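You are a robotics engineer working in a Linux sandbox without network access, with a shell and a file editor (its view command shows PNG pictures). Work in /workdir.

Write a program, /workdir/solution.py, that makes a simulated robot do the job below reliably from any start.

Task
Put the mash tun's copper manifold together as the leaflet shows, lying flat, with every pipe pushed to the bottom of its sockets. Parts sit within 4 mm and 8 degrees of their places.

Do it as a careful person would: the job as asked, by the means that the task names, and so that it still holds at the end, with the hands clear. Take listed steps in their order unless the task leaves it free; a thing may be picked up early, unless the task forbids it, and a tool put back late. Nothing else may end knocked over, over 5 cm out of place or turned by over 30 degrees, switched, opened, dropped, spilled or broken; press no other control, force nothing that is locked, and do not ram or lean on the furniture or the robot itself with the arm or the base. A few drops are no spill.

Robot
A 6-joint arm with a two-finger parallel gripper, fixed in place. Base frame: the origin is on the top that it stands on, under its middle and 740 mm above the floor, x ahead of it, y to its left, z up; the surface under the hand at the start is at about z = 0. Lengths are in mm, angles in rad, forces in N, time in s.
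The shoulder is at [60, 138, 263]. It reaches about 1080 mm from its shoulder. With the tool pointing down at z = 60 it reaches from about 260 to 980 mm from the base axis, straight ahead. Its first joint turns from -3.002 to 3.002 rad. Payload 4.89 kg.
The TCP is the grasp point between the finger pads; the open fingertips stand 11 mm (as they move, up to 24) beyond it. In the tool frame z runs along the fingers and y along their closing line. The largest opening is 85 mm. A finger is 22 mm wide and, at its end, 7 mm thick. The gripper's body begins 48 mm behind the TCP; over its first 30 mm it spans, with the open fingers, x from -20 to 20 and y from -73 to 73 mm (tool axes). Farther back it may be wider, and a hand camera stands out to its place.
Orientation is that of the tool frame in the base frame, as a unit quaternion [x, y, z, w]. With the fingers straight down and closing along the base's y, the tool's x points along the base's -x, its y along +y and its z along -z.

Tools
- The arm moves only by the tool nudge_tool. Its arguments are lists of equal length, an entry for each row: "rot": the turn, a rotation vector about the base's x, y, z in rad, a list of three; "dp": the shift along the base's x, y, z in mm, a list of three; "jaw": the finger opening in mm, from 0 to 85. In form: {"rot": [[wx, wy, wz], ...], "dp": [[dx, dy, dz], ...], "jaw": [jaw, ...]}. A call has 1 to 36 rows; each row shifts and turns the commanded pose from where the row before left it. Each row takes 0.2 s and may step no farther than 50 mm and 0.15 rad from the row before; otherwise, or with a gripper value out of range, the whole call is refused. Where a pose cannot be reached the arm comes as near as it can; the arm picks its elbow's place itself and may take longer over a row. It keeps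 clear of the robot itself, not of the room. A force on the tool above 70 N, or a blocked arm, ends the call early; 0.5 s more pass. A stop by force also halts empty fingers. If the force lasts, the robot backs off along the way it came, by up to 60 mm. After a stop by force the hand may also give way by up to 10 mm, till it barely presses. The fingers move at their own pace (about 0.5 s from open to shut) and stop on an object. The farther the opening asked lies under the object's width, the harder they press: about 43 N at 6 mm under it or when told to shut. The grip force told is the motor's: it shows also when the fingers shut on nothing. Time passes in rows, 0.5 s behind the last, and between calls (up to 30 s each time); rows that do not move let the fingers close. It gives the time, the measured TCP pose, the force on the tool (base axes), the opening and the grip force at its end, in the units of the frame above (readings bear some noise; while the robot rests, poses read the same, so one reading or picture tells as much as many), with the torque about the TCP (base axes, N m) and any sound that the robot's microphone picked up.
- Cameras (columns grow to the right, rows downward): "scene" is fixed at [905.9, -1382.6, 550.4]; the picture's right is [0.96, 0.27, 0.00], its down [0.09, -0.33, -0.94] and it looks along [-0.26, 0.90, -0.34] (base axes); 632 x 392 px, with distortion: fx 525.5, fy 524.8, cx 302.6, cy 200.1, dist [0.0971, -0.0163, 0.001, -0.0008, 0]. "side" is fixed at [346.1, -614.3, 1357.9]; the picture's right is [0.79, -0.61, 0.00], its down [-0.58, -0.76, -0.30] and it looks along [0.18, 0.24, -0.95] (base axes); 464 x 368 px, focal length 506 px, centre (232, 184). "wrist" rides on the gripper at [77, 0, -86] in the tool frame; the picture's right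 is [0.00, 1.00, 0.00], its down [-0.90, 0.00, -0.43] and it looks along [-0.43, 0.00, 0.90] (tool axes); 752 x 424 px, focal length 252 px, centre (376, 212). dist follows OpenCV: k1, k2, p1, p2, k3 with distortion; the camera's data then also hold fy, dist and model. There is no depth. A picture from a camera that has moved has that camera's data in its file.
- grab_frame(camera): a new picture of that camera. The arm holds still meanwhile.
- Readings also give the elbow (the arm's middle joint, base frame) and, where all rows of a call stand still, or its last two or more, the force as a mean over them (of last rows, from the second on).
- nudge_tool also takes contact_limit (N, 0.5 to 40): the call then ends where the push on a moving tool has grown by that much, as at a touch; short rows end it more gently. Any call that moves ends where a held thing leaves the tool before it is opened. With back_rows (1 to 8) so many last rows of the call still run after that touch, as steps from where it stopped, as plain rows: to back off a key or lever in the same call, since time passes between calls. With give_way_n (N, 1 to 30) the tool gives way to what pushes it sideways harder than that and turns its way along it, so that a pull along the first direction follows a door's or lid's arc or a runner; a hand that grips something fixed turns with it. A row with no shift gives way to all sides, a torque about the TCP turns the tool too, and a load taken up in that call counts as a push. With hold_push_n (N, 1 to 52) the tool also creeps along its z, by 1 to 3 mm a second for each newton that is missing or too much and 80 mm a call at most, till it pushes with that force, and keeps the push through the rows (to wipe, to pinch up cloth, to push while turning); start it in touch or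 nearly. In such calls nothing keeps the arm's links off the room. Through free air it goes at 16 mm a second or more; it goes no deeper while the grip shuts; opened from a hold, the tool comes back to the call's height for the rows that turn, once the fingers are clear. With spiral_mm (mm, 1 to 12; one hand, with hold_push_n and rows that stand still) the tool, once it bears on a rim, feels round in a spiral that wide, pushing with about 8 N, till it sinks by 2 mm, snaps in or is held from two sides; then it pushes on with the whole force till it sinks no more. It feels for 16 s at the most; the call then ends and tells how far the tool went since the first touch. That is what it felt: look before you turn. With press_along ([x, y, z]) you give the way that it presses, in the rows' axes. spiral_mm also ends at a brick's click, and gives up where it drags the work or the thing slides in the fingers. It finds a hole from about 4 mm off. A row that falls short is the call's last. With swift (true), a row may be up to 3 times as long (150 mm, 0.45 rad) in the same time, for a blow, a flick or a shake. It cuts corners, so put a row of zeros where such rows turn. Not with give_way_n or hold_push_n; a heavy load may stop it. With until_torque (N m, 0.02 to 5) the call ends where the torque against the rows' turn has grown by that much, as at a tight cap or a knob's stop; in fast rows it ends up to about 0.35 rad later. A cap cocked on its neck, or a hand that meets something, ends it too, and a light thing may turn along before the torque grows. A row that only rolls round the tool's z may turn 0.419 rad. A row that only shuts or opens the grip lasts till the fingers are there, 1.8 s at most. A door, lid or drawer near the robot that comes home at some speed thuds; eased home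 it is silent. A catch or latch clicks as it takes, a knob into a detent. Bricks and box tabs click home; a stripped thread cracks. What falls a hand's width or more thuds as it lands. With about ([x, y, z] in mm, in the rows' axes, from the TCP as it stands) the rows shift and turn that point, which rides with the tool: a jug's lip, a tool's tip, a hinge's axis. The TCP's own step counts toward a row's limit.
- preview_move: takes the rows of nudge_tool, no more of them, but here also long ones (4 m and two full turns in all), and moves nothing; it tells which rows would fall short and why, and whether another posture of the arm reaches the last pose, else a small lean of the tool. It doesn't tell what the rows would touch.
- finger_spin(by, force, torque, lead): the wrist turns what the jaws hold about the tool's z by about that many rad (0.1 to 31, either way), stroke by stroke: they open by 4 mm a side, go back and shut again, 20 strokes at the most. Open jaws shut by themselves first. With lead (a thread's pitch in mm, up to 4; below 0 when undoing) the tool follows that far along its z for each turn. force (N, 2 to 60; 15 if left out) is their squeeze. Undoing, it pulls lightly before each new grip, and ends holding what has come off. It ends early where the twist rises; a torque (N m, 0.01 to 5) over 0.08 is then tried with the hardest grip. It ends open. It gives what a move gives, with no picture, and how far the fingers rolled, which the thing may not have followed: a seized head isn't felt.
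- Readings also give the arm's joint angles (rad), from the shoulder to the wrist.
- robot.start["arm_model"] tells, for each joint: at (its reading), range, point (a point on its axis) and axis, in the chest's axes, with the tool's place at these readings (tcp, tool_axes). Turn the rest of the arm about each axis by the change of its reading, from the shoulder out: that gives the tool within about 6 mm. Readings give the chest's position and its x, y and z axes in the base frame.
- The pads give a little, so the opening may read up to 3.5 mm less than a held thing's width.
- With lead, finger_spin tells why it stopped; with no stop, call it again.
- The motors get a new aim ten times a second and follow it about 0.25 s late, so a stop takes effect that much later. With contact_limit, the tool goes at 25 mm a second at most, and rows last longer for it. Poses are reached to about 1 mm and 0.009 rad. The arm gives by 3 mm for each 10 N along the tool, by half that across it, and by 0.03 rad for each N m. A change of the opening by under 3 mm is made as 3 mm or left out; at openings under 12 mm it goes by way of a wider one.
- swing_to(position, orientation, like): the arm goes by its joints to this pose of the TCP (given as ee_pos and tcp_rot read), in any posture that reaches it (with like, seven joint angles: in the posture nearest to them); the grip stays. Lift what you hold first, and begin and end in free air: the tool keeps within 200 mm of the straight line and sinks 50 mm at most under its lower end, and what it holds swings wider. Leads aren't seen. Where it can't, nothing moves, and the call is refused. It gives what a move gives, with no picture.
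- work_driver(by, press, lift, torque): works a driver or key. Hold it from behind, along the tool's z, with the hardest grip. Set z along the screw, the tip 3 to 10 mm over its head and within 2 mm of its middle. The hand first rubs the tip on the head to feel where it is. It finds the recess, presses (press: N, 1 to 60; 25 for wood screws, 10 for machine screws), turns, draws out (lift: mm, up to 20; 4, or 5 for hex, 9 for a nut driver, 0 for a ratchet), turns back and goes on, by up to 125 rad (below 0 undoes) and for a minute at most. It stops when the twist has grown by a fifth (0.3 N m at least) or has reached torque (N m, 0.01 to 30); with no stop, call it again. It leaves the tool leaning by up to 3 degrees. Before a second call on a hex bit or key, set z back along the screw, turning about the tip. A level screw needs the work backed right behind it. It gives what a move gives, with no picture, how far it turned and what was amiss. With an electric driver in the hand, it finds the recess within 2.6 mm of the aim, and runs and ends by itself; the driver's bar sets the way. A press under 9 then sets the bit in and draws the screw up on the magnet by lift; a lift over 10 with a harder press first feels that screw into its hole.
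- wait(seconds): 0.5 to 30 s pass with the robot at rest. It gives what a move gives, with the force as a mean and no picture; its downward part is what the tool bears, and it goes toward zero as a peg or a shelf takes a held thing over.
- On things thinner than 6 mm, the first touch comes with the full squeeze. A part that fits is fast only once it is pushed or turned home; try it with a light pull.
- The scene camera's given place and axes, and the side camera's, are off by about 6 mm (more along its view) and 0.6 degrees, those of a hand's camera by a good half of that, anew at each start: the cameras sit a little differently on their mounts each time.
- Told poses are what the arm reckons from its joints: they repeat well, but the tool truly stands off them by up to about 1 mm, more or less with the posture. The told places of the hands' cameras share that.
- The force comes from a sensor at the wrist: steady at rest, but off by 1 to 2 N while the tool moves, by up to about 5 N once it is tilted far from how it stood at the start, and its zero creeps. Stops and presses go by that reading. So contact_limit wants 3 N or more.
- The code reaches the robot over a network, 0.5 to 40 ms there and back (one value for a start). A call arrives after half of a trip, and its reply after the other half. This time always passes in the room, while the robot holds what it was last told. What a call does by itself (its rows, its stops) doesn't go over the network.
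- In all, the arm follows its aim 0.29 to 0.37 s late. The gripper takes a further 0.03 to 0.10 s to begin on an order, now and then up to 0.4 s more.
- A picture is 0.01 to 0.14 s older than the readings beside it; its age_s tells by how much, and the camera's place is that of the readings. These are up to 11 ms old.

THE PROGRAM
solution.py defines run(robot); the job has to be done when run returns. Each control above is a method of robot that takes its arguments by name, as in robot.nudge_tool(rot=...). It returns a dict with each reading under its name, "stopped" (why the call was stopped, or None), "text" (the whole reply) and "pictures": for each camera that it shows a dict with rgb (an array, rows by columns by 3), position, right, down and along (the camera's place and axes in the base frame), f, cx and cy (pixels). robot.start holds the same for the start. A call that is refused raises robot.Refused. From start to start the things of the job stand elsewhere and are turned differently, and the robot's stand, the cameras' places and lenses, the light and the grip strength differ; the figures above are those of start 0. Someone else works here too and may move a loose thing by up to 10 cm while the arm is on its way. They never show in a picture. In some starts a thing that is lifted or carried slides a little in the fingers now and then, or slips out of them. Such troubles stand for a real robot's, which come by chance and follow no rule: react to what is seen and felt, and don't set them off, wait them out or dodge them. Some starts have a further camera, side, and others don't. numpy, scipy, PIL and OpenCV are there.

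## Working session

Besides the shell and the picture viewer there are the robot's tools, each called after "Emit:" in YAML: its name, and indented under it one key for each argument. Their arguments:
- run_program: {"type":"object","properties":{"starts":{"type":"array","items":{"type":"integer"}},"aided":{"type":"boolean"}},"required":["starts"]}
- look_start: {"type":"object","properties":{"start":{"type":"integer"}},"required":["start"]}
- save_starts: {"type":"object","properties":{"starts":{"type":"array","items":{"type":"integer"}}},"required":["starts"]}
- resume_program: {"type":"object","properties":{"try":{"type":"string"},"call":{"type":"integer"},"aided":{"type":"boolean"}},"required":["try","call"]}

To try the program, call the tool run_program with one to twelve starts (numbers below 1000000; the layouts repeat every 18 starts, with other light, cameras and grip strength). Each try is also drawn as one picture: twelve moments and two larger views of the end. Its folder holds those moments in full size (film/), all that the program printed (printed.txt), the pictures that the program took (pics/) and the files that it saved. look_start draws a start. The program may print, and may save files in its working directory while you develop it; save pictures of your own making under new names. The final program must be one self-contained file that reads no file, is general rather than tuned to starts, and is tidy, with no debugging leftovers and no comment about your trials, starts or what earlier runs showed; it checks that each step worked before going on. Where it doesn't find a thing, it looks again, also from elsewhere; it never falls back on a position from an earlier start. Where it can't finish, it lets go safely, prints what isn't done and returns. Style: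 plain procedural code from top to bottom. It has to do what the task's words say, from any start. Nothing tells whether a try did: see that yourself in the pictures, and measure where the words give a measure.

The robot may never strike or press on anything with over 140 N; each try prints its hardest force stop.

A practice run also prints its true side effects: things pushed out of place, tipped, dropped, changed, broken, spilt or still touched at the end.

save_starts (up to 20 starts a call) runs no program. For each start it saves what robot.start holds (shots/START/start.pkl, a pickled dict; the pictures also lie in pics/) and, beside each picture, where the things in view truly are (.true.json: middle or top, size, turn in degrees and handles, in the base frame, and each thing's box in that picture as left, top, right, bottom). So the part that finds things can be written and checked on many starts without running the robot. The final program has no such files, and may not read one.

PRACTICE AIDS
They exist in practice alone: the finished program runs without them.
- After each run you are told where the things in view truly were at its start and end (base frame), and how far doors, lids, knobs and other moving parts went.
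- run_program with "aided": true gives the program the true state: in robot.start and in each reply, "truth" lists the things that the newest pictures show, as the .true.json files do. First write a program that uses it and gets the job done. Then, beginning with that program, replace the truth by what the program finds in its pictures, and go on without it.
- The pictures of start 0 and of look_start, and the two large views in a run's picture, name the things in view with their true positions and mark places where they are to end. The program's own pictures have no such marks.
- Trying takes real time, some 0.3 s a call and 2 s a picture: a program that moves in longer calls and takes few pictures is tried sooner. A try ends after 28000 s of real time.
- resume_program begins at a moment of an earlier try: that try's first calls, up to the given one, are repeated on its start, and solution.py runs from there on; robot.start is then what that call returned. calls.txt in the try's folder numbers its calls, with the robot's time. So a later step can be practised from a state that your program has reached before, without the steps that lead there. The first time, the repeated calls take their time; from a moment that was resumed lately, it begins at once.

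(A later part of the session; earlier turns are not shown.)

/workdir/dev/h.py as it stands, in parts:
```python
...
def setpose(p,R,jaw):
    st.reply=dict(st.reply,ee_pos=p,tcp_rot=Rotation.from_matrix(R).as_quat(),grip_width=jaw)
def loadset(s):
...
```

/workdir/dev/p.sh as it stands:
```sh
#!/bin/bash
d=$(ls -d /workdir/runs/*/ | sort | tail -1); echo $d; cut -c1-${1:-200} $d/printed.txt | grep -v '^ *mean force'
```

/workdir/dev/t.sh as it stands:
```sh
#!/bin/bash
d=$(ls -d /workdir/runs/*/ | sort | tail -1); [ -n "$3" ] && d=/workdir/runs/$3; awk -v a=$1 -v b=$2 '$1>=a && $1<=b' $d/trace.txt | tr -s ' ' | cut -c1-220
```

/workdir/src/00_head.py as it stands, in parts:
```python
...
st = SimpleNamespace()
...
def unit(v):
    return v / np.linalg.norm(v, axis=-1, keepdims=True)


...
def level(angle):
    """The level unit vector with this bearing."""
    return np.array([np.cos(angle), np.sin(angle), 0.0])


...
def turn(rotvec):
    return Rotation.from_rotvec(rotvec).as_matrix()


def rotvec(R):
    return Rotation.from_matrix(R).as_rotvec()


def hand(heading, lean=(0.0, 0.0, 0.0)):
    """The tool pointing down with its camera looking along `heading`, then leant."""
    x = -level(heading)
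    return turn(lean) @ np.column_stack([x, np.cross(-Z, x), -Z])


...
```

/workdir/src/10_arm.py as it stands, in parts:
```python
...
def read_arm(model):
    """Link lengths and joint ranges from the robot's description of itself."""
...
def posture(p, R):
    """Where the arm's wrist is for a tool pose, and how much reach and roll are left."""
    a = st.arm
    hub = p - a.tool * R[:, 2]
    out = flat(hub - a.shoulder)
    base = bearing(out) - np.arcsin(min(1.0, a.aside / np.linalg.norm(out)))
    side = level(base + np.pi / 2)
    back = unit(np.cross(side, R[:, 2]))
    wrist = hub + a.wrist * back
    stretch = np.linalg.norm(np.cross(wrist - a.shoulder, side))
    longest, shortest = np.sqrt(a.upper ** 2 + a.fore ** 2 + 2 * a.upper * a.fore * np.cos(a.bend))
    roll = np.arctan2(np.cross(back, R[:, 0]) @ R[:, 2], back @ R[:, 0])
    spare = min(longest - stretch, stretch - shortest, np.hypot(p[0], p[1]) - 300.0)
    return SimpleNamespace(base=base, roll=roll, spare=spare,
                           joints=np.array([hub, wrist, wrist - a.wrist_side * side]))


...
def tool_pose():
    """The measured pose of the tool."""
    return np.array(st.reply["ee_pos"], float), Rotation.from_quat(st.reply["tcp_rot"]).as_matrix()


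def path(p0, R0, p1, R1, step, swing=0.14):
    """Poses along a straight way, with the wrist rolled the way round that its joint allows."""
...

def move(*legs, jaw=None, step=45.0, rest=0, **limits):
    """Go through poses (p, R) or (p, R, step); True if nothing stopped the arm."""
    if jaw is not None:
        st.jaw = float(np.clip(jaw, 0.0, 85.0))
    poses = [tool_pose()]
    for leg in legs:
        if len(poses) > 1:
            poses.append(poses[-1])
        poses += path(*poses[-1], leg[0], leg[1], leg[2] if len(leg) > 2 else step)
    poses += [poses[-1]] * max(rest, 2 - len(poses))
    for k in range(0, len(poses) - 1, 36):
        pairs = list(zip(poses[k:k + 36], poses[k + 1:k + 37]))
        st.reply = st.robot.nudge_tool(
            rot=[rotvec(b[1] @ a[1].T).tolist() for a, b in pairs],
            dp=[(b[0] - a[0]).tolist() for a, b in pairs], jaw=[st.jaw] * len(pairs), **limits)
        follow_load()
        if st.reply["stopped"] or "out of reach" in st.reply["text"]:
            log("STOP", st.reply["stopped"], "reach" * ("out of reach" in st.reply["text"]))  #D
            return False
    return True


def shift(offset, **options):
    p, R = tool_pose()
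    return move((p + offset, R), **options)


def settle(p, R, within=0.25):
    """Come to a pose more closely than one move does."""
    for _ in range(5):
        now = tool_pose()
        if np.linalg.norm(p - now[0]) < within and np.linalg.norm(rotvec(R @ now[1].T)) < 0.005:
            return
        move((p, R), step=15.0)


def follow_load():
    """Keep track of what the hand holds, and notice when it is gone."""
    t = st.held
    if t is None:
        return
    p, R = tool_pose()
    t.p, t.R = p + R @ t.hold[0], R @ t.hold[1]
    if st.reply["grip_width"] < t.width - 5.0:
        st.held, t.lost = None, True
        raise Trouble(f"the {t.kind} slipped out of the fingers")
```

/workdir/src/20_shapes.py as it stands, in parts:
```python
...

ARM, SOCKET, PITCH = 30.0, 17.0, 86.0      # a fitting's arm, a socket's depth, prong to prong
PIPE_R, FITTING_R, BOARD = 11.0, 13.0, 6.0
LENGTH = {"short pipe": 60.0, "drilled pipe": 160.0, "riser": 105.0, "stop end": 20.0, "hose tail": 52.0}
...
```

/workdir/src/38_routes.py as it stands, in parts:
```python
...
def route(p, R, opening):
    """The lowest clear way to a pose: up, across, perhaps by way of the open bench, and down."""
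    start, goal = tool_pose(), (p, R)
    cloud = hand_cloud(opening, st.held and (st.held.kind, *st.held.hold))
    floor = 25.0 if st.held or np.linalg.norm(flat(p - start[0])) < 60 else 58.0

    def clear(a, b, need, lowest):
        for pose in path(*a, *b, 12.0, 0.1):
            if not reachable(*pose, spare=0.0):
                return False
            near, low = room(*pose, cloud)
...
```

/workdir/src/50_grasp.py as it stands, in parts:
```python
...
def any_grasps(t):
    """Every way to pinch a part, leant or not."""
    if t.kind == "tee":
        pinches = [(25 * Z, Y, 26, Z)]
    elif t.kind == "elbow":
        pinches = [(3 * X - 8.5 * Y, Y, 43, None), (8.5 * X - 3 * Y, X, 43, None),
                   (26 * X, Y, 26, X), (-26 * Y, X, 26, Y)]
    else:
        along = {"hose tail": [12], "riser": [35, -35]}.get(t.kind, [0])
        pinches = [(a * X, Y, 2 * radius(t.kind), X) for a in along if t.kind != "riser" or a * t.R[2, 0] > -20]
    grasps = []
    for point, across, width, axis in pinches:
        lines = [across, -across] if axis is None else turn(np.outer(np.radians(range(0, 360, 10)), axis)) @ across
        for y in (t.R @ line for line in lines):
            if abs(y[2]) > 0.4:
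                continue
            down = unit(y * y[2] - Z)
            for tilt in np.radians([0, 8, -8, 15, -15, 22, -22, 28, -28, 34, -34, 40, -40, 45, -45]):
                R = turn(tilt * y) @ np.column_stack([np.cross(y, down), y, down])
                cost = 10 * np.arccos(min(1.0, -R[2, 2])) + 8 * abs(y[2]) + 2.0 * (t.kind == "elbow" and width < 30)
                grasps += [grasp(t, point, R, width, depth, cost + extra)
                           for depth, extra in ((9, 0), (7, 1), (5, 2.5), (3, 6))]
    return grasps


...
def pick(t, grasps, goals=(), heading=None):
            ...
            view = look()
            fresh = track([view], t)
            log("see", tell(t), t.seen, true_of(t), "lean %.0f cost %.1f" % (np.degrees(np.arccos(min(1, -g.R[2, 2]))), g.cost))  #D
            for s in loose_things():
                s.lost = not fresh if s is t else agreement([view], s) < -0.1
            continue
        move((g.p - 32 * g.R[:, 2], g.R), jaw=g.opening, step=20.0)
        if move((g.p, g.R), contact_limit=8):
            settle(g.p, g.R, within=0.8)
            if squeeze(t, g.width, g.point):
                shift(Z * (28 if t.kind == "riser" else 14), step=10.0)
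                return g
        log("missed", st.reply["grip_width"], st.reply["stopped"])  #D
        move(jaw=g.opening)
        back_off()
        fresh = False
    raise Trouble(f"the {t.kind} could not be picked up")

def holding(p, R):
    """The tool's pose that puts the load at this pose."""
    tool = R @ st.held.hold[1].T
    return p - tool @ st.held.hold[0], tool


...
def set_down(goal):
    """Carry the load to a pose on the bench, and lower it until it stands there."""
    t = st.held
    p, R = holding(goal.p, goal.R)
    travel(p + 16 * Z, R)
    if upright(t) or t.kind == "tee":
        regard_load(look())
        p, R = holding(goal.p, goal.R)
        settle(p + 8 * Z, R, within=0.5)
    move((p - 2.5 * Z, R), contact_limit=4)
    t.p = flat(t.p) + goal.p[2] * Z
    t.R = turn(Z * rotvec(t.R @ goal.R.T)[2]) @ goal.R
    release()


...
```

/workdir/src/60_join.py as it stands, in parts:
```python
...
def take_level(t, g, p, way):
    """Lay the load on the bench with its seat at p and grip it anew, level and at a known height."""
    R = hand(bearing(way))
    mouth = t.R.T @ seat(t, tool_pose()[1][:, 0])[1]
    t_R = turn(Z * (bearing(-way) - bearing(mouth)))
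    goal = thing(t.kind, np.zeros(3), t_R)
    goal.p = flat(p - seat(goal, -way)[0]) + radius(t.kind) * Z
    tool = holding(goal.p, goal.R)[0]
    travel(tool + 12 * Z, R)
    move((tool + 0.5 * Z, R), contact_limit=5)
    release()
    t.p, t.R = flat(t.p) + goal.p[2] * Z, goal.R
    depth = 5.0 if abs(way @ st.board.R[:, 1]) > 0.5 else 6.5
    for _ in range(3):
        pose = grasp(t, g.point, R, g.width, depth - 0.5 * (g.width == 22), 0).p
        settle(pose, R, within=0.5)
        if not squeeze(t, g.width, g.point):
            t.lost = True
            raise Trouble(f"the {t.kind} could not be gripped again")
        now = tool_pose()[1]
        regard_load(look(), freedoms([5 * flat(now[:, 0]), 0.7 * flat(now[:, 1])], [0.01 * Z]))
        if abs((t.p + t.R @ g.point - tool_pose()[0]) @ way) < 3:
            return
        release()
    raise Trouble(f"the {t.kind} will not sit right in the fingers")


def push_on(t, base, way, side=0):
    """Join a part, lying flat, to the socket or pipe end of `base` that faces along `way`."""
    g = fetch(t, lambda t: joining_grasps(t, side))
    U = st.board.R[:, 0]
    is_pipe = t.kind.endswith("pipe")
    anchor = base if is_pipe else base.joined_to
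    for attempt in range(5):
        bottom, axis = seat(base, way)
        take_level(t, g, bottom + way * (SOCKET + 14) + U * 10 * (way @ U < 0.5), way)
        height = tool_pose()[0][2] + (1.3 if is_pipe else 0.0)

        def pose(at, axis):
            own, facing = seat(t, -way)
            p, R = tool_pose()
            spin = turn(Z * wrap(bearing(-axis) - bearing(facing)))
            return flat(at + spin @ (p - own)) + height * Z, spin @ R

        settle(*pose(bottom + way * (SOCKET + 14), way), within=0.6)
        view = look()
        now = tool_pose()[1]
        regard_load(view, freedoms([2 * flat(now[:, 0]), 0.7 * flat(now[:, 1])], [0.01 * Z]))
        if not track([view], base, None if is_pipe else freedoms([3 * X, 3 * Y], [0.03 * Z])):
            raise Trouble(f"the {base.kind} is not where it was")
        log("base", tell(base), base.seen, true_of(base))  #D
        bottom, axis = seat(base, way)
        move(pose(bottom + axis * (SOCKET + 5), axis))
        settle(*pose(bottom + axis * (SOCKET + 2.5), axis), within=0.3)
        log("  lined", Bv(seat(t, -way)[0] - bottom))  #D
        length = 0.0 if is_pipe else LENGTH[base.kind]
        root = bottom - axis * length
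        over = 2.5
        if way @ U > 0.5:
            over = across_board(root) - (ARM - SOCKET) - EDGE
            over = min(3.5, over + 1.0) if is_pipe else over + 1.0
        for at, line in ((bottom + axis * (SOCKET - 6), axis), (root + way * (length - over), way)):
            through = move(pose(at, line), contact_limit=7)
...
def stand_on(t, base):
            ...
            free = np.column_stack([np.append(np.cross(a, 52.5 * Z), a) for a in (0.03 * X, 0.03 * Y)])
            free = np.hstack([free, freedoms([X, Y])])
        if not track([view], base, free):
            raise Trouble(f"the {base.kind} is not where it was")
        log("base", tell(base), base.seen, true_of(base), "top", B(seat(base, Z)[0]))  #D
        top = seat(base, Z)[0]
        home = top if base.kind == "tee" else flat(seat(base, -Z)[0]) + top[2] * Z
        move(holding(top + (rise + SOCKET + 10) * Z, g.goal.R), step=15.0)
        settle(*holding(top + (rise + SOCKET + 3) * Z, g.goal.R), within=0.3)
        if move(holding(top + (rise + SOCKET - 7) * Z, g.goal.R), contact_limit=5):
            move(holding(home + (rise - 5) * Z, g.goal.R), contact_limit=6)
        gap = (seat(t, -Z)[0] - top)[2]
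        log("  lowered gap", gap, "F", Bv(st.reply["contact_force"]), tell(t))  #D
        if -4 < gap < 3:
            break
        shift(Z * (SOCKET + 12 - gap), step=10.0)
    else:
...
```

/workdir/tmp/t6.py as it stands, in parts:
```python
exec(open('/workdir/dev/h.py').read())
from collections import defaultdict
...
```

```bash
cd /workdir && dev/p.sh 230 | tr -s ' ' | head -90
```

```text
/workdir/runs/014_start8/
 21.3 survey [ 3.7 -1.1 0.9] [ 0. -0.4 -0.3] leafl[232.9 122.4 0. ]-1.2 leafl[819.5 122.7 0. ]-0.4 leafl[-513.6 126. 0. ]-1.5 tee[153.3 -79.6 13. ]-121.4 elbow[252.7 -52.1 13. ]-76.2 elbow[269.8 19.6 13. ]25.6 hose 
 27.2 see tee[152.7 -78.7 13. ]-121.7 0.83/0.95 true[153. -79.9 13.5] y-121 t0 lean 0 cost 0.1
 38.8 hold 0.91/0.96 [ 1.1 -0.4 0.5] [ 0. 0.7 -0. ]
 44.7 STOP stopped in row 1: the force on the tool changed by as much as was asked; the commanded pose now lies on the row's line, as far along as the tool got 
 47.3 tee tee[ 94.2 -37.8 13. ]90.1 0.75/0.92 true[ 94.2 -38. 13.5] y90 t0
 56.6 see short[405.4 12.4 17. ]0.0 0.95/0.96 true[405.4 12.5 17. ] y90 t90 lean 0 cost -2.1
 85.3 hold 0.93/0.92 [1.3 0.1 0. ] [ 0. 0. -0.1]
 86.3 hold 0.91/0.95 [-0.2 0.1 -0. ] [ 0. 0. -0.2]
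 86.3 base tee[ 94.2 -37.7 13. ]89.6 0.65/0.95 true[ 94.2 -38. 13.5] y90 t0
 91.7 lined [ 0.2 -18.6 -0.7]
 92.7 push gap 14.61 lat [ 0. -0.5 -0.3] F [ 0.2 -0.4 0.3] tee[ 94.4 -34.5 13. ]89.7 0.59/0.92 true[ 94.2 -35.2 13.5] y90 t0 true[ 93.4 -92.4 13. ] y-14 t90
104.0 hold 0.96/0.91 [ 0.5 0.3 -0. ] [-0. -0. -0.]
105.8 hold 0.95/0.94 [-0.2 -0. 0. ] [-0. -0. -0.3]
105.8 base tee[ 94.5 -34.9 13. ]89.8 0.62/0.94 true[ 94.2 -35.2 13.5] y90 t0
110.4 lined [ -0. -19.2 -0.8]
111.4 push gap 14.97 lat [-0.4 -0.3 -0.7] F [-0.2 -0.8 0.5] tee[ 94.2 -31.2 13. ]89.8 0.62/0.93 true[ 94.2 -32.3 13.5] y90 t0 true[ 93.4 -89.6 12. ] y-0 t90
123.2 hold 0.95/0.92 [0.6 0.2 0. ] [ 0. -0. -0.3]
127.7 hold 0.93/0.94 [ 0. -0.2 0. ] [-0. -0. 0.]
127.7 base tee[ 94.8 -31.4 13. ]89.6 0.59/0.81 true[ 94.2 -32.3 13.5] y90 t0
133.2 lined [ 0.1 -19.6 -1.2]
134.2 push gap 11.95 lat [0.4 0.1 0.1] F [-0.1 -0.4 -0.7] tee[ 94.8 -30.3 13. ]90.4 0.62/0.91 true[ 94.2 -31.1 13.5] y91 t0 true[ 94.1 -86.1 13. ] y2 t90
135.5 push gap -0.24 lat [-0.3 -0.6 -0.2] F [-0.2 -0.5 0. ] tee[ 94.3 -29.8 13. ]90.1 0.74/0.81 true[ 94.2 -30.9 13.5] y90 t0 true[ 94.1 -73.3 13. ] y2 t90
142.8 see short[405.3 62.5 17. ]-0.1 0.97/0.95 true[405.5 61.9 17. ] y90 t90 lean 0 cost -1.8
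161.9 hold 0.94/0.97 [-0.9 0.9 0. ] [ 0. -0. 0.4]
166.4 hold 0.97/0.98 [-0.2 -0.1 -0. ] [ 0. -0. 0.1]
166.4 base tee[ 93.5 -30.7 13. ]90.1 0.82/0.96 true[ 94.2 -30.9 13.5] y90 t0
171.9 lined [ 0.8 19.1 -0.7]
172.9 push gap 12.56 lat [-0.1 0.6 -0.3] F [ 0.4 -0.2 -0.2] tee[ 93.4 -31.7 13. ]90.6 0.75/0.91 true[ 94.2 -32.5 13.5] y91 t0 true[94.3 22.8 13. ] y-179 t90
174.2 push gap -0.51 lat [-0.3 0.2 -0.5] F [ 0.1 0.4 -0.5] tee[ 93.1 -32.5 13. ]90.3 0.77/0.84 true[ 94.2 -32.3 13.5] y90 t0 true[93.6 9.4 13. ] y179 t90
179.9 see elbow[252. -52.6 13. ]-75.7 0.95/0.96 true[252.6 -52.8 13. ] y-77 t0 lean 0 cost -3.4
201.2 hold 0.86/0.91 [ 2.9 -0.6 0. ] [-0. -0. 0.1]
207.0 hold 0.76/0.91 [0. 0.5 0. ] [-0. -0. 0.1]
208.0 hold 0.88/0.90 [-0.1 -0.1 -0. ] [-0. -0. 0.2]
208.0 base short[ 94.2 -75.4 11.8]90.3 0.98/0.93 true[ 94.1 -74.7 12. ] y14 t87
213.4 lined [ 0.7 -19.6 1.4]
214.4 push gap 12.59 lat [-0.6 -0.8 1.5] F [-0.1 -1.8 3.6] tee[ 94.5 -31.7 13. ]89.0 0.74/0.64 true[ 93.5 -33. 13.5] y90 t0 true[ 93.5 -130.8 13. ] y91 t0
215.8 push gap -1.62 lat [0.6 0.2 0.9] F [-0.1 -1.9 3.2] tee[ 94.9 -31.4 13. ]89.5 0.76/0.81 true[ 94.2 -32.3 13.5] y90 t0 true[ 94.1 -115.8 13. ] y90 t0
225.9 see elbow[269.8 19.6 13. ]25.6 0.00/-0.28 true[173.5 6.9 13. ] y43 t0 lean 0 cost -1.9
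229.2 found again elbow[173.8 9. 13. ]42.4 true[173.5 6.9 13. ] y43 t0
231.4 see elbow[173.9 7.2 13. ]42.2 0.91/0.84 true[173.5 6.9 13. ] y43 t0 lean 0 cost -3.1
245.0 hold 0.92/0.97 [ 0.2 0.6 -0. ] [ 0. -0. -0.3]
248.7 hold 0.91/0.97 [-0.1 0.3 -0. ] [-0. 0. 0.1]
248.7 base short[93.1 10.5 11.8]90.2 0.96/0.90 true[94.3 10.1 12. ] y-137 t92
254.1 lined [ 0.5 19. 1.1]
255.1 push gap 13.07 lat [0.2 0.6 2. ] F [ 0.2 0.2 -0.1] tee[ 93.8 -32.9 13. ]91.1 0.74/0.56 true[ 94.2 -32.3 13.5] y90 t0 true[93.5 64.4 14. ] y1 t0
266.4 hold 0.94/0.94 [ 0.2 0.8 -0. ] [ 0. -0. -0.1]
267.4 hold 0.82/0.91 [-0.2 0.3 -0. ] [-0. 0. 0.]
267.4 base short[93.1 12.5 11.8]90.3 0.95/0.96 true[93.6 12.2 12. ] y-163 t92
272.9 lined [-0.7 19. 1.3]
273.9 push gap 11.64 lat [-0.1 0.6 1.1] F [-0.1 0.4 0.1] tee[ 93.8 -33. 13. ]91.2 0.78/0.51 true[ 94.2 -32.3 13.5] y90 t0 true[93.6 66. 13. ] y-0 t0
275.2 push gap -3.27 lat [-0. -0.3 1.4] F [-0.4 0.6 0.1] tee[ 93.6 -32.5 13. ]90.6 0.71/0.84 true[ 94.2 -32.3 13.5] y90 t0 true[93.6 51.8 13. ] y-0 t0
283.7 see drill[49.9 0.7 17. ]90.0 0.99/0.98 true[49. 0.3 17. ] y-0 t90 lean 0 cost 2.7
299.3 hold 0.97/0.95 [-0.6 1. 0. ] [0. 0. 0.]
301.2 hold 0.98/0.96 [-0.4 0.2 -0. ] [ 0. -0. -0.]
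301.2 base tee[ 93.6 -31.4 13. ]90.1 0.75/0.92 true[ 94.2 -32.3 13.5] y90 t0
306.6 lined [19.1 0.1 -1.1]
307.6 push gap 12.07 lat [ 0.6 -0.4 -0.3] F [ 0.8 0.1 -0.9] tee[ 93.2 -31. 13. ]89.3 0.81/0.79 true[ 94.2 -32.3 13.5] y90 t0 true[198.1 -33.2 13. ] y90 t90
309.0 push gap -0.56 lat [ 0.7 -0.1 -0.6] F [ 2.3 -0.1 2.5] tee[ 91.4 -31.3 13. ]89.8 0.81/0.65 true[ 91.4 -32.3 13.5] y90 t0 true[183.3 -32.5 13. ] y90 t90
316.8 see drill[-0.2 0.7 17. ]90.0 0.99/0.97 true[-0.5 0.4 17. ] y-0 t90 lean 0 cost -1.8
335.5 hold 1.00/0.95 [-0.3 1.4 -0. ] [-0. 0. 0.1]
336.5 hold 0.98/0.95 [-0.1 -0.1 0. ] [-0. 0. 0.1]
336.5 base elbow[ 93.8 -115.3 13. ]91.1 0.81/0.92 true[ 93.7 -116.8 13. ] y92 t0
339.2 lined [19.4 0.6 -0.8]
340.2 push gap 14.26 lat [ 0.1 -0.9 -0.4] F [ 1.2 1.1 -0.1] elbow[ 90.7 -116.2 13. ]90.8 0.79/0.94 true[ 91.4 -117.3 13. ] y91 t0 true[ 198. -115.2 12. ] y91 t90
352.0 hold 1.00/0.95 [-0.2 1.3 0. ] [-0. -0. 0.]
354.7 hold 1.00/0.96 [ 0. -0.1 -0. ] [ 0. 0. -0.1]
354.7 base elbow[ 90.7 -115.9 13. ]89.4 0.82/0.93 true[ 91.4 -117.3 13. ] y91 t0
360.5 lined [20.4 -0.2 -0.9]
361.6 push gap 13.82 lat [-0.2 0.6 -0.3] F [ 1.1 0.1 -1. ] elbow[ 87.7 -115.2 13. ]88.6 0.87/0.93 true[ 87.5 -116.3 13. ] y89 t0 true[ 194.5 -118.7 13. ] y89 t90
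369.1 hold 0.99/0.94 [ 0.3 1.4 -0. ] [0. 0. 0.1]
373.6 hold 0.99/0.95 [ 0. -0. -0.] [-0. -0. -0.1]
373.6 base elbow[ 88. -115.2 13. ]89.5 0.79/0.94 true[ 87.5 -116.3 13. ] y89 t0
379.0 lined [19.5 0.2 -0.9]
380.1 push gap 13.93 lat [ 0.6 -0.5 -0.7] F [ 3.6 -0.5 0.4] elbow[ 85.6 -115. 13. ]88.2 0.77/0.92 true[ 86. -116.2 13. ] y88 t0 true[ 192.4 -118. 13. ] y89 t90
388.3 hold 1.00/0.95 [-0.1 0.8 0. ] [-0. -0. 0.3]
392.8 hold 1.00/0.95 [-0.2 0.3 0. ] [ 0. 0. -0.2]
392.8 base elbow[ 86.1 -115. 13. ]88.0 0.80/0.93 true[ 86. -116.2 13. ] y88 t0
398.2 lined [18.9 -0.1 -0.4]
399.2 push gap 11.75 lat [ 0.4 -0.3 -0.3] F [1.3 1.1 0.7] elbow[ 85.7 -115. 13. ]87.7 0.83/0.93 true[ 86. -116.2 13. ] y88 t1 true[ 190.2 -120.2 12. ] y88 t90
400.5 push gap -0.28 lat [ 0.4 -0.4 -0. ] F [ 2.5 -0.5 2. ] elbow[ 85.6 -115.4 13. ]88.6 0.82/0.81 true[ 86. -116.2 13. ] y88 t0 true[ 178.2 -116.6 13. ] y90 t90
408.3 see drill[-50.8 0.8 17. ]89.9 0.97/0.97 true[-50. 0.4 17. ] y-0 t90 lean 0 cost -1.8
428.9 hold 1.00/0.93 [ 1.4 1.5 -0. ] [-0. 0. 0.2]
430.7 hold 1.00/0.95 [-0.1 0. -0. ] [ 0. -0. -0.1]
430.7 base elbow[93.9 53.5 13. ]-1.9 0.65/0.94 true[94.6 52.8 13. ] y-2 t0
436.2 lined [19.1 -0.3 -1.2]
437.2 push gap 11.80 lat [ 0.1 -0.7 0.2] F [ 0.6 0.4 -1.6] elbow[93.2 53.3 13. ]-2.1 0.85/0.90 true[94.1 52.3 13. ] y-3 t0 true[198.3 48.8 13. ] y-92 t90
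438.6 push gap -0.65 lat [ 0.1 0.3 -0.2] F [ 1.1 0.9 -0.5] elbow[91.1 53.2 13. ]-0.8 0.82/0.76 true[91.5 52.5 13. ] y-0 t0 true[184.1 51.7 13. ] y-90 t90
446.3 STOP None reach
Traceback (most recent call last):
```

View /workdir/runs/014_start8/film.png

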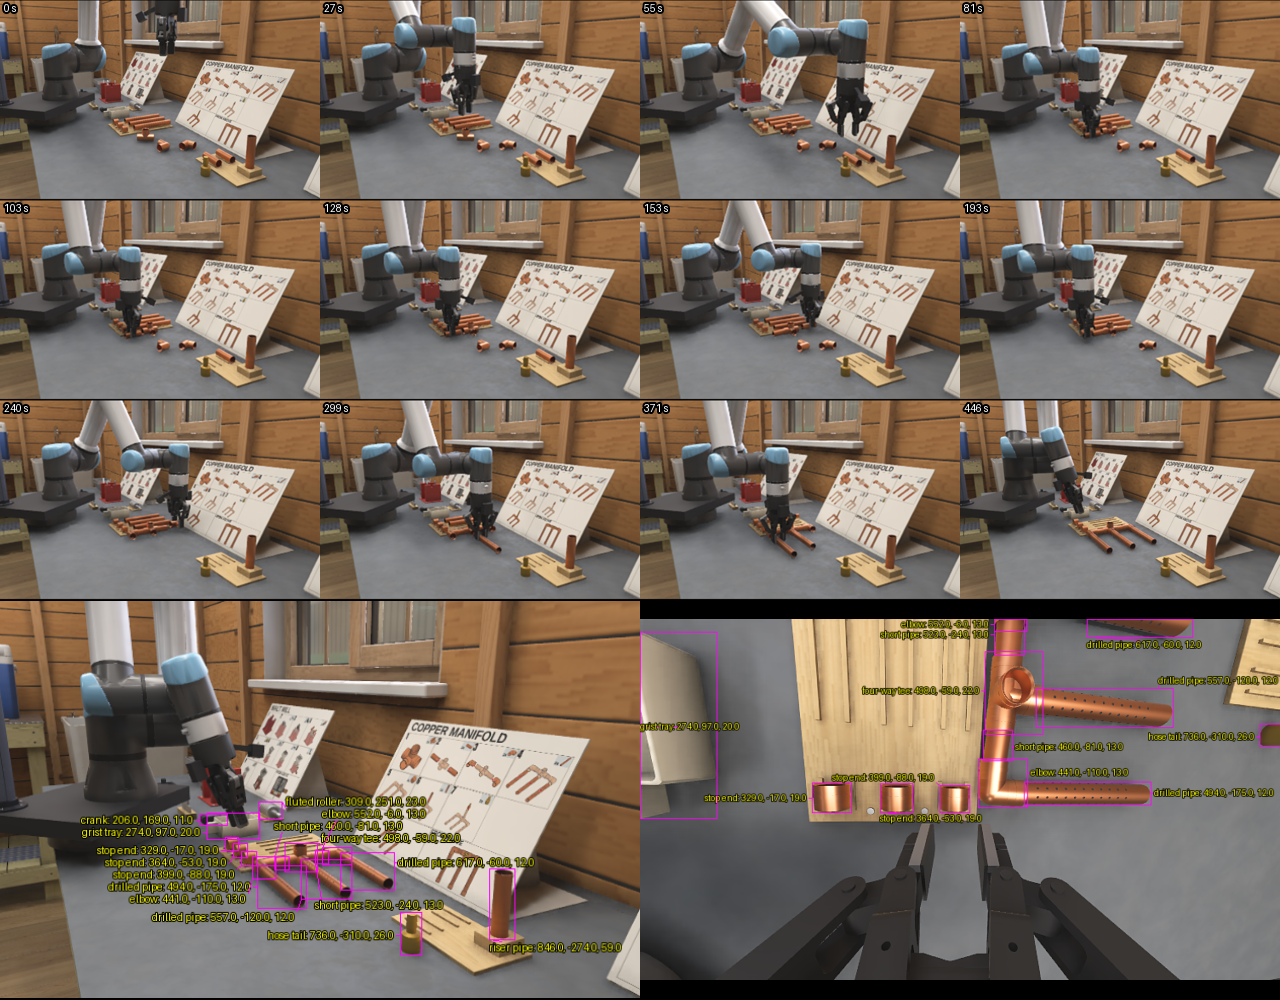

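```bash
cd /workdir && dev/t.sh 396 400; cat src/00_head.py src/10_arm.py > solution.py && cat >> solution.py <<'E'
np.set_printoptions(precision=2, suppress=True, linewidth=250)
def log(*a): print(*a)
def run(robot):
    st.robot, st.reply, st.jaw, st.held = robot, robot.start, 30.0, None
    read_arm(robot.start["arm_model"])
    U, V = level(-np.pi/4), level(np.pi/4); Bm = np.array([U, V, Z])
    p0 = np.array([560., -120, 120]); R0 = hand(np.pi*0.75)
    move((np.array([560., -120, 280]), R0), (p0, R0), rest=2)
    f = open("o.txt", "w")
    cmd = np.zeros(3)
    def n(d, rows=1, rest=0, **k):
        nonlocal cmd
        d = np.array(d, float)
        st.reply = robot.nudge_tool(rot=[[0,0,0]]*(rows+rest), dp=[(d @ Bm / rows).tolist()]*rows+[[0,0,0]]*rest, jaw=[30]*(rows+rest), **k)
        cmd = cmd + d
        p, R = tool_pose()
        print(d, "meas", Bm @ (p - p0), "err", Bm @ (p - p0) - cmd, "rot", np.degrees(Bm @ rotvec(R @ R0.T)), file=f)
    for _ in range(2): n([0,0,0])
    for _ in range(6): n([0,0.3,0])
    for _ in range(6): n([0,-0.3,0])
    for _ in range(5): n([0,0,0.3])
    for _ in range(5): n([0,0,-0.3])
    for _ in range(6): n([-2,0,0])
    for _ in range(3): n([4,0,0], rest=3)
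    for _ in range(4): n([-3,0,0], rows=6)
    for _ in range(2): n([6,0,0], contact_limit=5)
    f.close()
E
```

```text
396 439.7 1 dp [0. 0. 0.] -> [146.8 51.7 30.4] h-0 l0 F [-0.2 0.5 -0.2] jaw 27/26.4 g0 
397 441.0 3 dp [-0. 0.3 45. ] -> [146.5 51.6 75.5] h-0 l0 F [ 0. 0.1 -1. ] jaw 27/26.4 g0 
398 446.3 17 dp [-111.7 -197.1 29.9] -> [ 37.8 -139.8 104.9] h-86 l18 F [ 0.1 0.3 -0.1] jaw 27/26.4 g0 
```

Emit:
run_program:
  starts: [8]
  aided: true

```text
start 8: the program ran to its end; ended at 46 s after 40 calls; force stops 0; side effects: none; picture: runs/015_start8/film.png
truly, at the start (base frame, mm): four-way tee middle [500.0, -123.0, 22.0], turned -166.0 degrees; drilled pipe middle [415.0, 69.0, 17.0], turned -45.0 degrees; stop end middle [329.0, -17.0, 19.0], turned -45.0 degrees; drilled pipe middle [450.0, 34.0, 17.0], turned -45.0 degrees; stop end middle [364.0, -53.0, 19.0], turned -45.0 degrees; drilled pipe middle [485.0, -1.0, 17.0], turned -45.0 degrees; stop end middle [400.0, -88.0, 19.0], turned -45.0 degrees; short pipe middle [746.0, -244.0, 17.0], turned 45.0 degrees; elbow middle [658.0, -155.0, 13.0], turned -18.0 degrees; short pipe middle [781.0, -209.0, 17.0], turned 45.0 degrees; elbow middle [580.0, -185.0, 13.0], turned -122.0 degrees; riser pipe middle [846.0, -274.0, 59.0], turned -45.0 degrees; hose tail middle [736.0, -310.0, 26.0], turned 117.0 degrees; leaflet middle [769.0, 21.0, 133.0], turned -46.0 degrees
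truly, at the end (base frame, mm): four-way tee middle [500.0, -123.0, 22.0], turned -166.0 degrees; drilled pipe middle [415.0, 69.0, 17.0], turned -45.0 degrees; stop end middle [329.0, -17.0, 19.0], turned -45.0 degrees; drilled pipe middle [450.0, 34.0, 17.0], turned -45.0 degrees; stop end middle [364.0, -53.0, 19.0], turned -45.0 degrees; drilled pipe middle [485.0, -1.0, 17.0], turned -45.0 degrees; stop end middle [400.0, -88.0, 19.0], turned -45.0 degrees; short pipe middle [746.0, -244.0, 17.0], turned 45.0 degrees; elbow middle [658.0, -155.0, 13.0], turned -18.0 degrees; short pipe middle [781.0, -209.0, 17.0], turned 45.0 degrees; elbow middle [580.0, -185.0, 13.0], turned -122.0 degrees; riser pipe middle [846.0, -274.0, 59.0], turned -45.0 degrees; hose tail middle [736.0, -310.0, 26.0], turned 117.0 degrees; leaflet middle [769.0, 21.0, 133.0], turned -46.0 degrees; grist tray middle [274.0, 97.0, 20.0], turned -45.0 degrees
```

```bash
cd /workdir && d=$(ls -d runs/*/ | sort | tail -1); cat $d/o.txt | tr -s ' '
```

```text
[0. 0. 0.] meas [-0.07 0.92 0.6 ] err [-0.07 0.92 0.6 ] rot [-0.06 -0.15 -0.18]
[0. 0. 0.] meas [-0.07 0.92 0.5 ] err [-0.07 0.92 0.5 ] rot [-0.06 -0.15 -0.18]
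[0. 0.3 0. ] meas [-0.07 0.92 0.5 ] err [-0.07 0.62 0.5 ] rot [-0.06 -0.15 -0.18]
[0. 0.3 0. ] meas [-0.07 0.92 0.5 ] err [-0.07 0.32 0.5 ] rot [-0.06 -0.15 -0.18]
[0. 0.3 0. ] meas [-0.07 0.92 0.5 ] err [-0.07 0.02 0.5 ] rot [-0.06 -0.15 -0.18]
[0. 0.3 0. ] meas [0.28 2.12 0.3 ] err [0.28 0.92 0.3 ] rot [-0.06 -0.15 -0.18]
[0. 0.3 0. ] meas [0.21 2.05 0.3 ] err [0.21 0.55 0.3 ] rot [-0.06 -0.15 -0.18]
[0. 0.3 0. ] meas [0.21 2.05 0.3 ] err [0.21 0.25 0.3 ] rot [-0.06 -0.15 -0.18]
[ 0. -0.3 0. ] meas [0.21 2.05 0.3 ] err [0.21 0.55 0.3 ] rot [-0.06 -0.15 -0.18]
[ 0. -0.3 0. ] meas [0.21 2.05 0.3 ] err [0.21 0.85 0.3 ] rot [-0.06 -0.15 -0.18]
[ 0. -0.3 0. ] meas [0.21 2.05 0.3 ] err [0.21 1.15 0.3 ] rot [-0.06 -0.15 -0.18]
[ 0. -0.3 0. ] meas [-0.21 1.2 0.3 ] err [-0.21 0.6 0.3 ] rot [-0.06 -0.15 -0.18]
[ 0. -0.3 0. ] meas [-0.21 1.34 0.2 ] err [-0.21 1.04 0.2 ] rot [-0.06 -0.15 -0.18]
[ 0. -0.3 0. ] meas [-0.21 1.34 0.2 ] err [-0.21 1.34 0.2 ] rot [-0.06 -0.15 -0.18]
[0. 0. 0.3] meas [-0.21 1.34 0.2 ] err [-0.21 1.34 -0.1 ] rot [-0.06 -0.15 -0.18]
[0. 0. 0.3] meas [-0.21 1.34 0.3 ] err [-0.21 1.34 -0.3 ] rot [-0.06 -0.15 -0.18]
[0. 0. 0.3] meas [-0.07 1.34 1.1 ] err [-0.07 1.34 0.2 ] rot [-0.06 -0.15 -0.18]
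[0. 0. 0.3] meas [-0.07 1.34 1.1 ] err [-0.07 1.34 -0.1 ] rot [-0.06 -0.15 -0.18]
[0. 0. 0.3] meas [-0.07 1.34 1.1 ] err [-0.07 1.34 -0.4 ] rot [-0.06 -0.15 -0.18]
[ 0. 0. -0.3] meas [-0.07 1.34 1.1 ] err [-0.07 1.34 -0.1 ] rot [-0.06 -0.15 -0.18]
[ 0. 0. -0.3] meas [-0.07 1.34 1.1 ] err [-0.07 1.34 0.2 ] rot [-0.06 -0.15 -0.18]
[ 0. 0. -0.3] meas [-0.07 1.34 1.1 ] err [-0.07 1.34 0.5 ] rot [-0.06 -0.15 -0.18]
[ 0. 0. -0.3] meas [0.21 1.48 0.2 ] err [ 0.21 1.48 -0.1 ] rot [-0.06 -0.15 -0.18]
[ 0. 0. -0.3] meas [0.21 1.48 0.1 ] err [0.21 1.48 0.1 ] rot [-0.06 -0.15 -0.18]
[-2. 0. 0.] meas [-1.34 0.92 0. ] err [0.66 0.92 0. ] rot [-0.06 -0.15 -0.18]
[-2. 0. 0.] meas [-3.68 0.71 0.1 ] err [0.32 0.71 0.1 ] rot [-0.06 -0.15 -0.18]
[-2. 0. 0.] meas [-5.8 0.85 0.1 ] err [0.2 0.85 0.1 ] rot [-0.06 -0.15 -0.18]
[-2. 0. 0.] meas [-7.85 0.92 0.1 ] err [0.15 0.92 0.1 ] rot [-0.06 -0.15 -0.18]
[-2. 0. 0.] meas [-9.4 0.49 0.1 ] err [0.6 0.49 0.1 ] rot [-0.06 -0.15 -0.18]
[-2. 0. 0.] meas [-11.6 0.57 -0.2 ] err [ 0.4 0.57 -0.2 ] rot [-0.06 -0.15 -0.18]
[4. 0. 0.] meas [-7.99 0.92 0.3 ] err [0.01 0.92 0.3 ] rot [-0.06 -0.15 -0.18]
[4. 0. 0.] meas [-4.03 0.92 -0.3 ] err [-0.03 0.92 -0.3 ] rot [-0.06 -0.15 -0.18]
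[4. 0. 0.] meas [0.21 0.21 0.1 ] err [0.21 0.21 0.1 ] rot [-0.06 -0.15 -0.18]
[-3. 0. 0.] meas [-3.61 0.64 0. ] err [-0.61 0.64 0. ] rot [-0.06 -0.15 -0.18]
[-3. 0. 0.] meas [-6.51 1.27 -0.2 ] err [-0.51 1.27 -0.2 ] rot [-0.06 -0.15 -0.18]
[-3. 0. 0.] meas [-9.69 0.49 0.4 ] err [-0.69 0.49 0.4 ] rot [-0.06 -0.15 -0.18]
[-3. 0. 0.] meas [-12.94 0.92 0.5 ] err [-0.94 0.92 0.5 ] rot [-0.06 -0.15 -0.18]
[6. 0. 0.] meas [-7.71 0.64 0.4 ] err [-1.71 0.64 0.4 ] rot [-0.06 -0.15 -0.18]
[6. 0. 0.] meas [-1.41 0.57 0.2 ] err [-1.41 0.57 0.2 ] rot [-0.11 -0.04 -0.28]
```

```bash
cd /workdir && python3 - <<'E'
import re
def sub(f, a, b, n=1):
    s=open(f).read(); assert s.count(a)>=1, (f,a); open(f,'w').write(s.replace(a,b) if n==0 else s.replace(a,b,n))
f='src/10_arm.py'
s=open(f).read()
i=s.index('def move('); j=s.index('def follow_load')
s=s[:i]+'''def move(*legs, jaw=None, step=45.0, rest=0, **limits):
    """Go through poses (p, R) or (p, R, step); True if nothing stopped the arm."""
    if jaw is not None:
        st.jaw = float(np.clip(jaw, 0.0, 85.0))
    poses = [st.aim]
    for leg in legs:
        if len(poses) > 1:
            poses.append(poses[-1])
        poses += path(*poses[-1], leg[0], leg[1], leg[2] if len(leg) > 2 else step)
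    poses += [poses[-1]] * max(rest, 2 - len(poses))
    for k in range(0, len(poses) - 1, 36):
        pairs = list(zip(poses[k:k + 36], poses[k + 1:k + 37]))
        st.reply = st.robot.nudge_tool(
            rot=[rotvec(b[1] @ a[1].T).tolist() for a, b in pairs],
            dp=[(b[0] - a[0]).tolist() for a, b in pairs], jaw=[st.jaw] * len(pairs), **limits)
        follow_aim(pairs[0][0], pairs[-1][1], bool(limits))
        follow_load()
        if st.reply["stopped"] or "out of reach" in st.reply["text"]:
            log("STOP", st.reply["stopped"][:45] if st.reply["stopped"] else "reach")  #D
            return False
    return True


def shift(offset, **options):
    return move((st.aim[0] + offset, st.aim[1]), **options)


def follow_aim(start, end, feeling):
    """Keep track of the commanded pose, about which the joints stick and slip by a millimetre."""
    (p, R), way = tool_pose(), end[0] - start[0]
    miss, twist = p - end[0], rotvec(R @ end[1].T)
    if st.reply["stopped"] and way.any():
        end = end[0] + unit(way) * (unit(way) @ miss), end[1]
        miss = p - end[0]
    share = 0.25 * (not feeling and np.linalg.norm(way) > 5)
    if np.linalg.norm(miss) > 4 or np.linalg.norm(twist) > 0.03:
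        share = 1.0
    st.aim = end[0] + share * miss, turn(share * twist) @ end[1]


'''+s[j:]
s=s.replace("np.hypot(p[0], p[1]) - 300.0)","np.linalg.norm(out) - 255.0)")
open(f,'w').write(s)
sub('src/20_shapes.py','30.0, 17.0, 86.0','30.0, 18.0, 84.0')
sub('src/38_routes.py','start, goal = tool_pose(), (p, R)','start, goal = st.aim, (p, R)')
sub('src/70_job.py','    p, R = tool_pose()\n    st.lens','    st.aim = p, R = tool_pose()\n    st.lens')
f='src/50_grasp.py'
sub(f,"            settle(g.p, g.R, within=0.8)\n","")
sub(f,"settle(p + 8 * Z, R, within=0.5)","move((p + 8 * Z, R))")
sub(f,'''if t.kind != "riser" or a * t.R[2, 0] > -20]
''','''if t.kind != "riser" or a * t.R[2, 0] > -20]
    if t.kind == "stop end":
        pinches.append((0 * X, X, LENGTH[t.kind], None))
''')
f='src/60_join.py'
sub(f,"settle(pose, R, within=0.5)","move((pose, R))")
sub(f,"settle(*pose(bottom + way * (SOCKET + 14), way), within=0.6)","move(pose(bottom + way * (SOCKET + 14), way))")
sub(f,"""        move(pose(bottom + axis * (SOCKET + 5), axis))
        settle(*pose(bottom + axis * (SOCKET + 2.5), axis), within=0.3)
""","""        move(pose(bottom + axis * (SOCKET + 7), axis))
        move(pose(bottom + axis * (SOCKET + 1.5), axis))
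""")
sub(f,"settle(*holding(top + (rise + SOCKET + 3) * Z, g.goal.R), within=0.3)","move(holding(top + (rise + SOCKET + 3) * Z, g.goal.R))")
sub(f,"(1.3 if is_pipe else 0.0)","(1.8 if is_pipe else -0.6)")
s=open('dev/h.py').read().replace("grip_width=jaw)","grip_width=jaw); st.aim=(p,R)"); open('dev/h.py','w').write(s)
E
grep -n settle src/*; dev/build.sh
```

```text
1233 solution.py
```

Emit:
run_program:
  starts: [8]
  aided: true

```text
start 8: the program crashed; ended at 302 s after 238 calls; force stops 0; side effects: mf end2 is still touched; picture: runs/016_start8/film.png
truly, at the start (base frame, mm): four-way tee middle [500.0, -123.0, 22.0], turned -166.0 degrees; drilled pipe middle [415.0, 69.0, 17.0], turned -45.0 degrees; stop end middle [329.0, -17.0, 19.0], turned -45.0 degrees; drilled pipe middle [450.0, 34.0, 17.0], turned -45.0 degrees; stop end middle [364.0, -53.0, 19.0], turned -45.0 degrees; drilled pipe middle [485.0, -1.0, 17.0], turned -45.0 degrees; stop end middle [400.0, -88.0, 19.0], turned -45.0 degrees; short pipe middle [746.0, -244.0, 17.0], turned 45.0 degrees; elbow middle [658.0, -155.0, 13.0], turned -18.0 degrees; short pipe middle [781.0, -209.0, 17.0], turned 45.0 degrees; elbow middle [580.0, -185.0, 13.0], turned -122.0 degrees; riser pipe middle [846.0, -274.0, 59.0], turned -45.0 degrees; hose tail middle [736.0, -310.0, 26.0], turned 117.0 degrees; leaflet middle [769.0, 21.0, 133.0], turned -46.0 degrees
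truly, at the end (base frame, mm): four-way tee middle [492.0, -63.0, 22.0], turned 46.0 degrees; drilled pipe middle [610.0, -61.0, 12.0], turned -135.0 degrees; stop end middle [329.0, -17.0, 19.0], turned -45.0 degrees; drilled pipe middle [492.0, -181.0, 12.0], turned -135.0 degrees; stop end middle [364.0, -53.0, 19.0], turned -45.0 degrees; drilled pipe middle [552.0, -122.0, 12.0], turned 44.0 degrees; stop end middle [626.0, -196.0, 13.0], turned 45.0 degrees; short pipe middle [457.0, -87.0, 13.0], turned 134.0 degrees; elbow middle [545.0, -8.0, 13.0], turned -45.0 degrees; short pipe middle [515.0, -26.0, 13.0], turned -43.0 degrees; elbow middle [439.0, -116.0, 13.0], turned 45.0 degrees; riser pipe middle [846.0, -274.0, 59.0], turned -45.0 degrees; hose tail middle [736.0, -310.0, 26.0], turned 117.0 degrees; leaflet middle [769.0, 21.0, 133.0], turned -46.0 degrees; thumb nut middle [877.0, -467.0, 7.0], turned -45.0 degrees; scorched impeller middle [955.0, -431.0, 14.0], turned -45.0 degrees
 t0 true[197.4 -36.6  13. ] y90 t90
206.3   push gap 0.11 lat [ 0.5 -0.8 -0.2] F [ 0.3 -0.4 -0.7] tee[ 89.4 -36.9  13. ]89.8 0.81/0.65 true[ 89.9 -38.   13.5] y90 t0 true[181.9 -38.   13. ] y90 t90
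213.6 see drill[-0.7  0.7 17. ]89.9 0.99/0.97 true[-0.5  0.3 17. ] y-0 t90 lean 0 cost -1.8
228.1   hold 0.99/0.95 [0.8 1.1 0. ] [ 0.  -0.   0.1]
229.1   hold 0.99/0.95 [0.1 0.5 0. ] [-0.  -0.   0.1]
229.1 base elbow[  92.8 -121.1   13. ]92.2 0.86/0.93 true[  92.4 -122.6   13. ] y93 t0
231.0   lined [19.7  0.6  0.6]
231.9   push gap 12.26 lat [-0.3 -0.2  0.4] F [ 0.2 -0.2 -0.9] elbow[  92.2 -121.6   13. ]93.4 0.79/0.94 true[  92.4 -122.6   13. ] y93 t0 true[ 196.7 -119.4   13. ] y-88 t90
233.3   push gap 0.36 lat [-0.3 -0.2  0.1] F [ 0.8 -0.  -0.8] elbow[  88.5 -121.2   13. ]90.2 0.76/0.80 true[  89. -122.   13.] y89 t0 true[ 181.1 -122.2   13. ] y-90 t90
240.7 see drill[-50.5   0.4  17. ]90.0 0.99/0.96 true[-50.    0.3  17. ] y-0 t90 lean 0 cost -1.8
255.5   hold 1.00/0.94 [1.1 1.2 0. ] [ 0.  -0.   0.1]
256.5   hold 0.98/0.95 [-0.1  0.4  0. ] [ 0. -0.  0.]
256.5 base elbow[91.4 47.3 13. ]-0.0 0.77/0.92 true[92.3 46.3 13. ] y-1 t0
258.3   lined [18.9 -0.1 -0.1]
259.3   push gap 12.08 lat [-0.3 -0.2 -0.2] F [ 0.4  0.2 -0.9] elbow[91.1 47.4 13. ]-1.8 0.81/0.92 true[92.3 46.3 13. ] y-1 t0 true[194.7  45.4  13. ] y-90 t90
260.7   push gap 0.55 lat [-0.2 -0.1  0.3] F [ 1.   1.  -0.8] elbow[87.1 46.7 13. ]0.9 0.89/0.76 true[87.2 45.5 13. ] y-0 t0 true[179.1  45.4  13. ] y-90 t90
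266.8 see stop [  49.5 -120.9   19. ]90.2 0.90/0.94 true[  49.6 -122.1   19. ] y1 t90 lean 0 cost 0.7
279.7 STOP stopped in row 1: the force on the tool chang
286.5 see stop [ 204.8 -236.9   13. ]-123.5 0.90/0.90 true[ 205.1 -236.8   14. ] y147 t90 lean 0 cost -2.6
301.0   hold 0.98/0.83 [1.2 0.9 0. ] [ 0. -0. -0.]
302.0   hold 0.94/0.83 [-0.4  0.3 -0. ] [ 0. -0. -0.]
Traceback (most recent call last):
  File "solution.py", line 1230, in run
    _run(_Traced(robot))
    ~~~~^^^^^^^^^^^^^^^^
  File "solution.py", line 1171, in run
    push_on(spare("stop end"), prongs[side], U)
    ~~~~~~~^^^^^^^^^^^^^^^^^^^^^^^^^^^^^^^^^^^^
  File "solution.py", line 1038, in push_on
    raise Trouble(f"the {base.kind} is not where it was")
<run_path>.Trouble: the drilled pipe is not where it was
```

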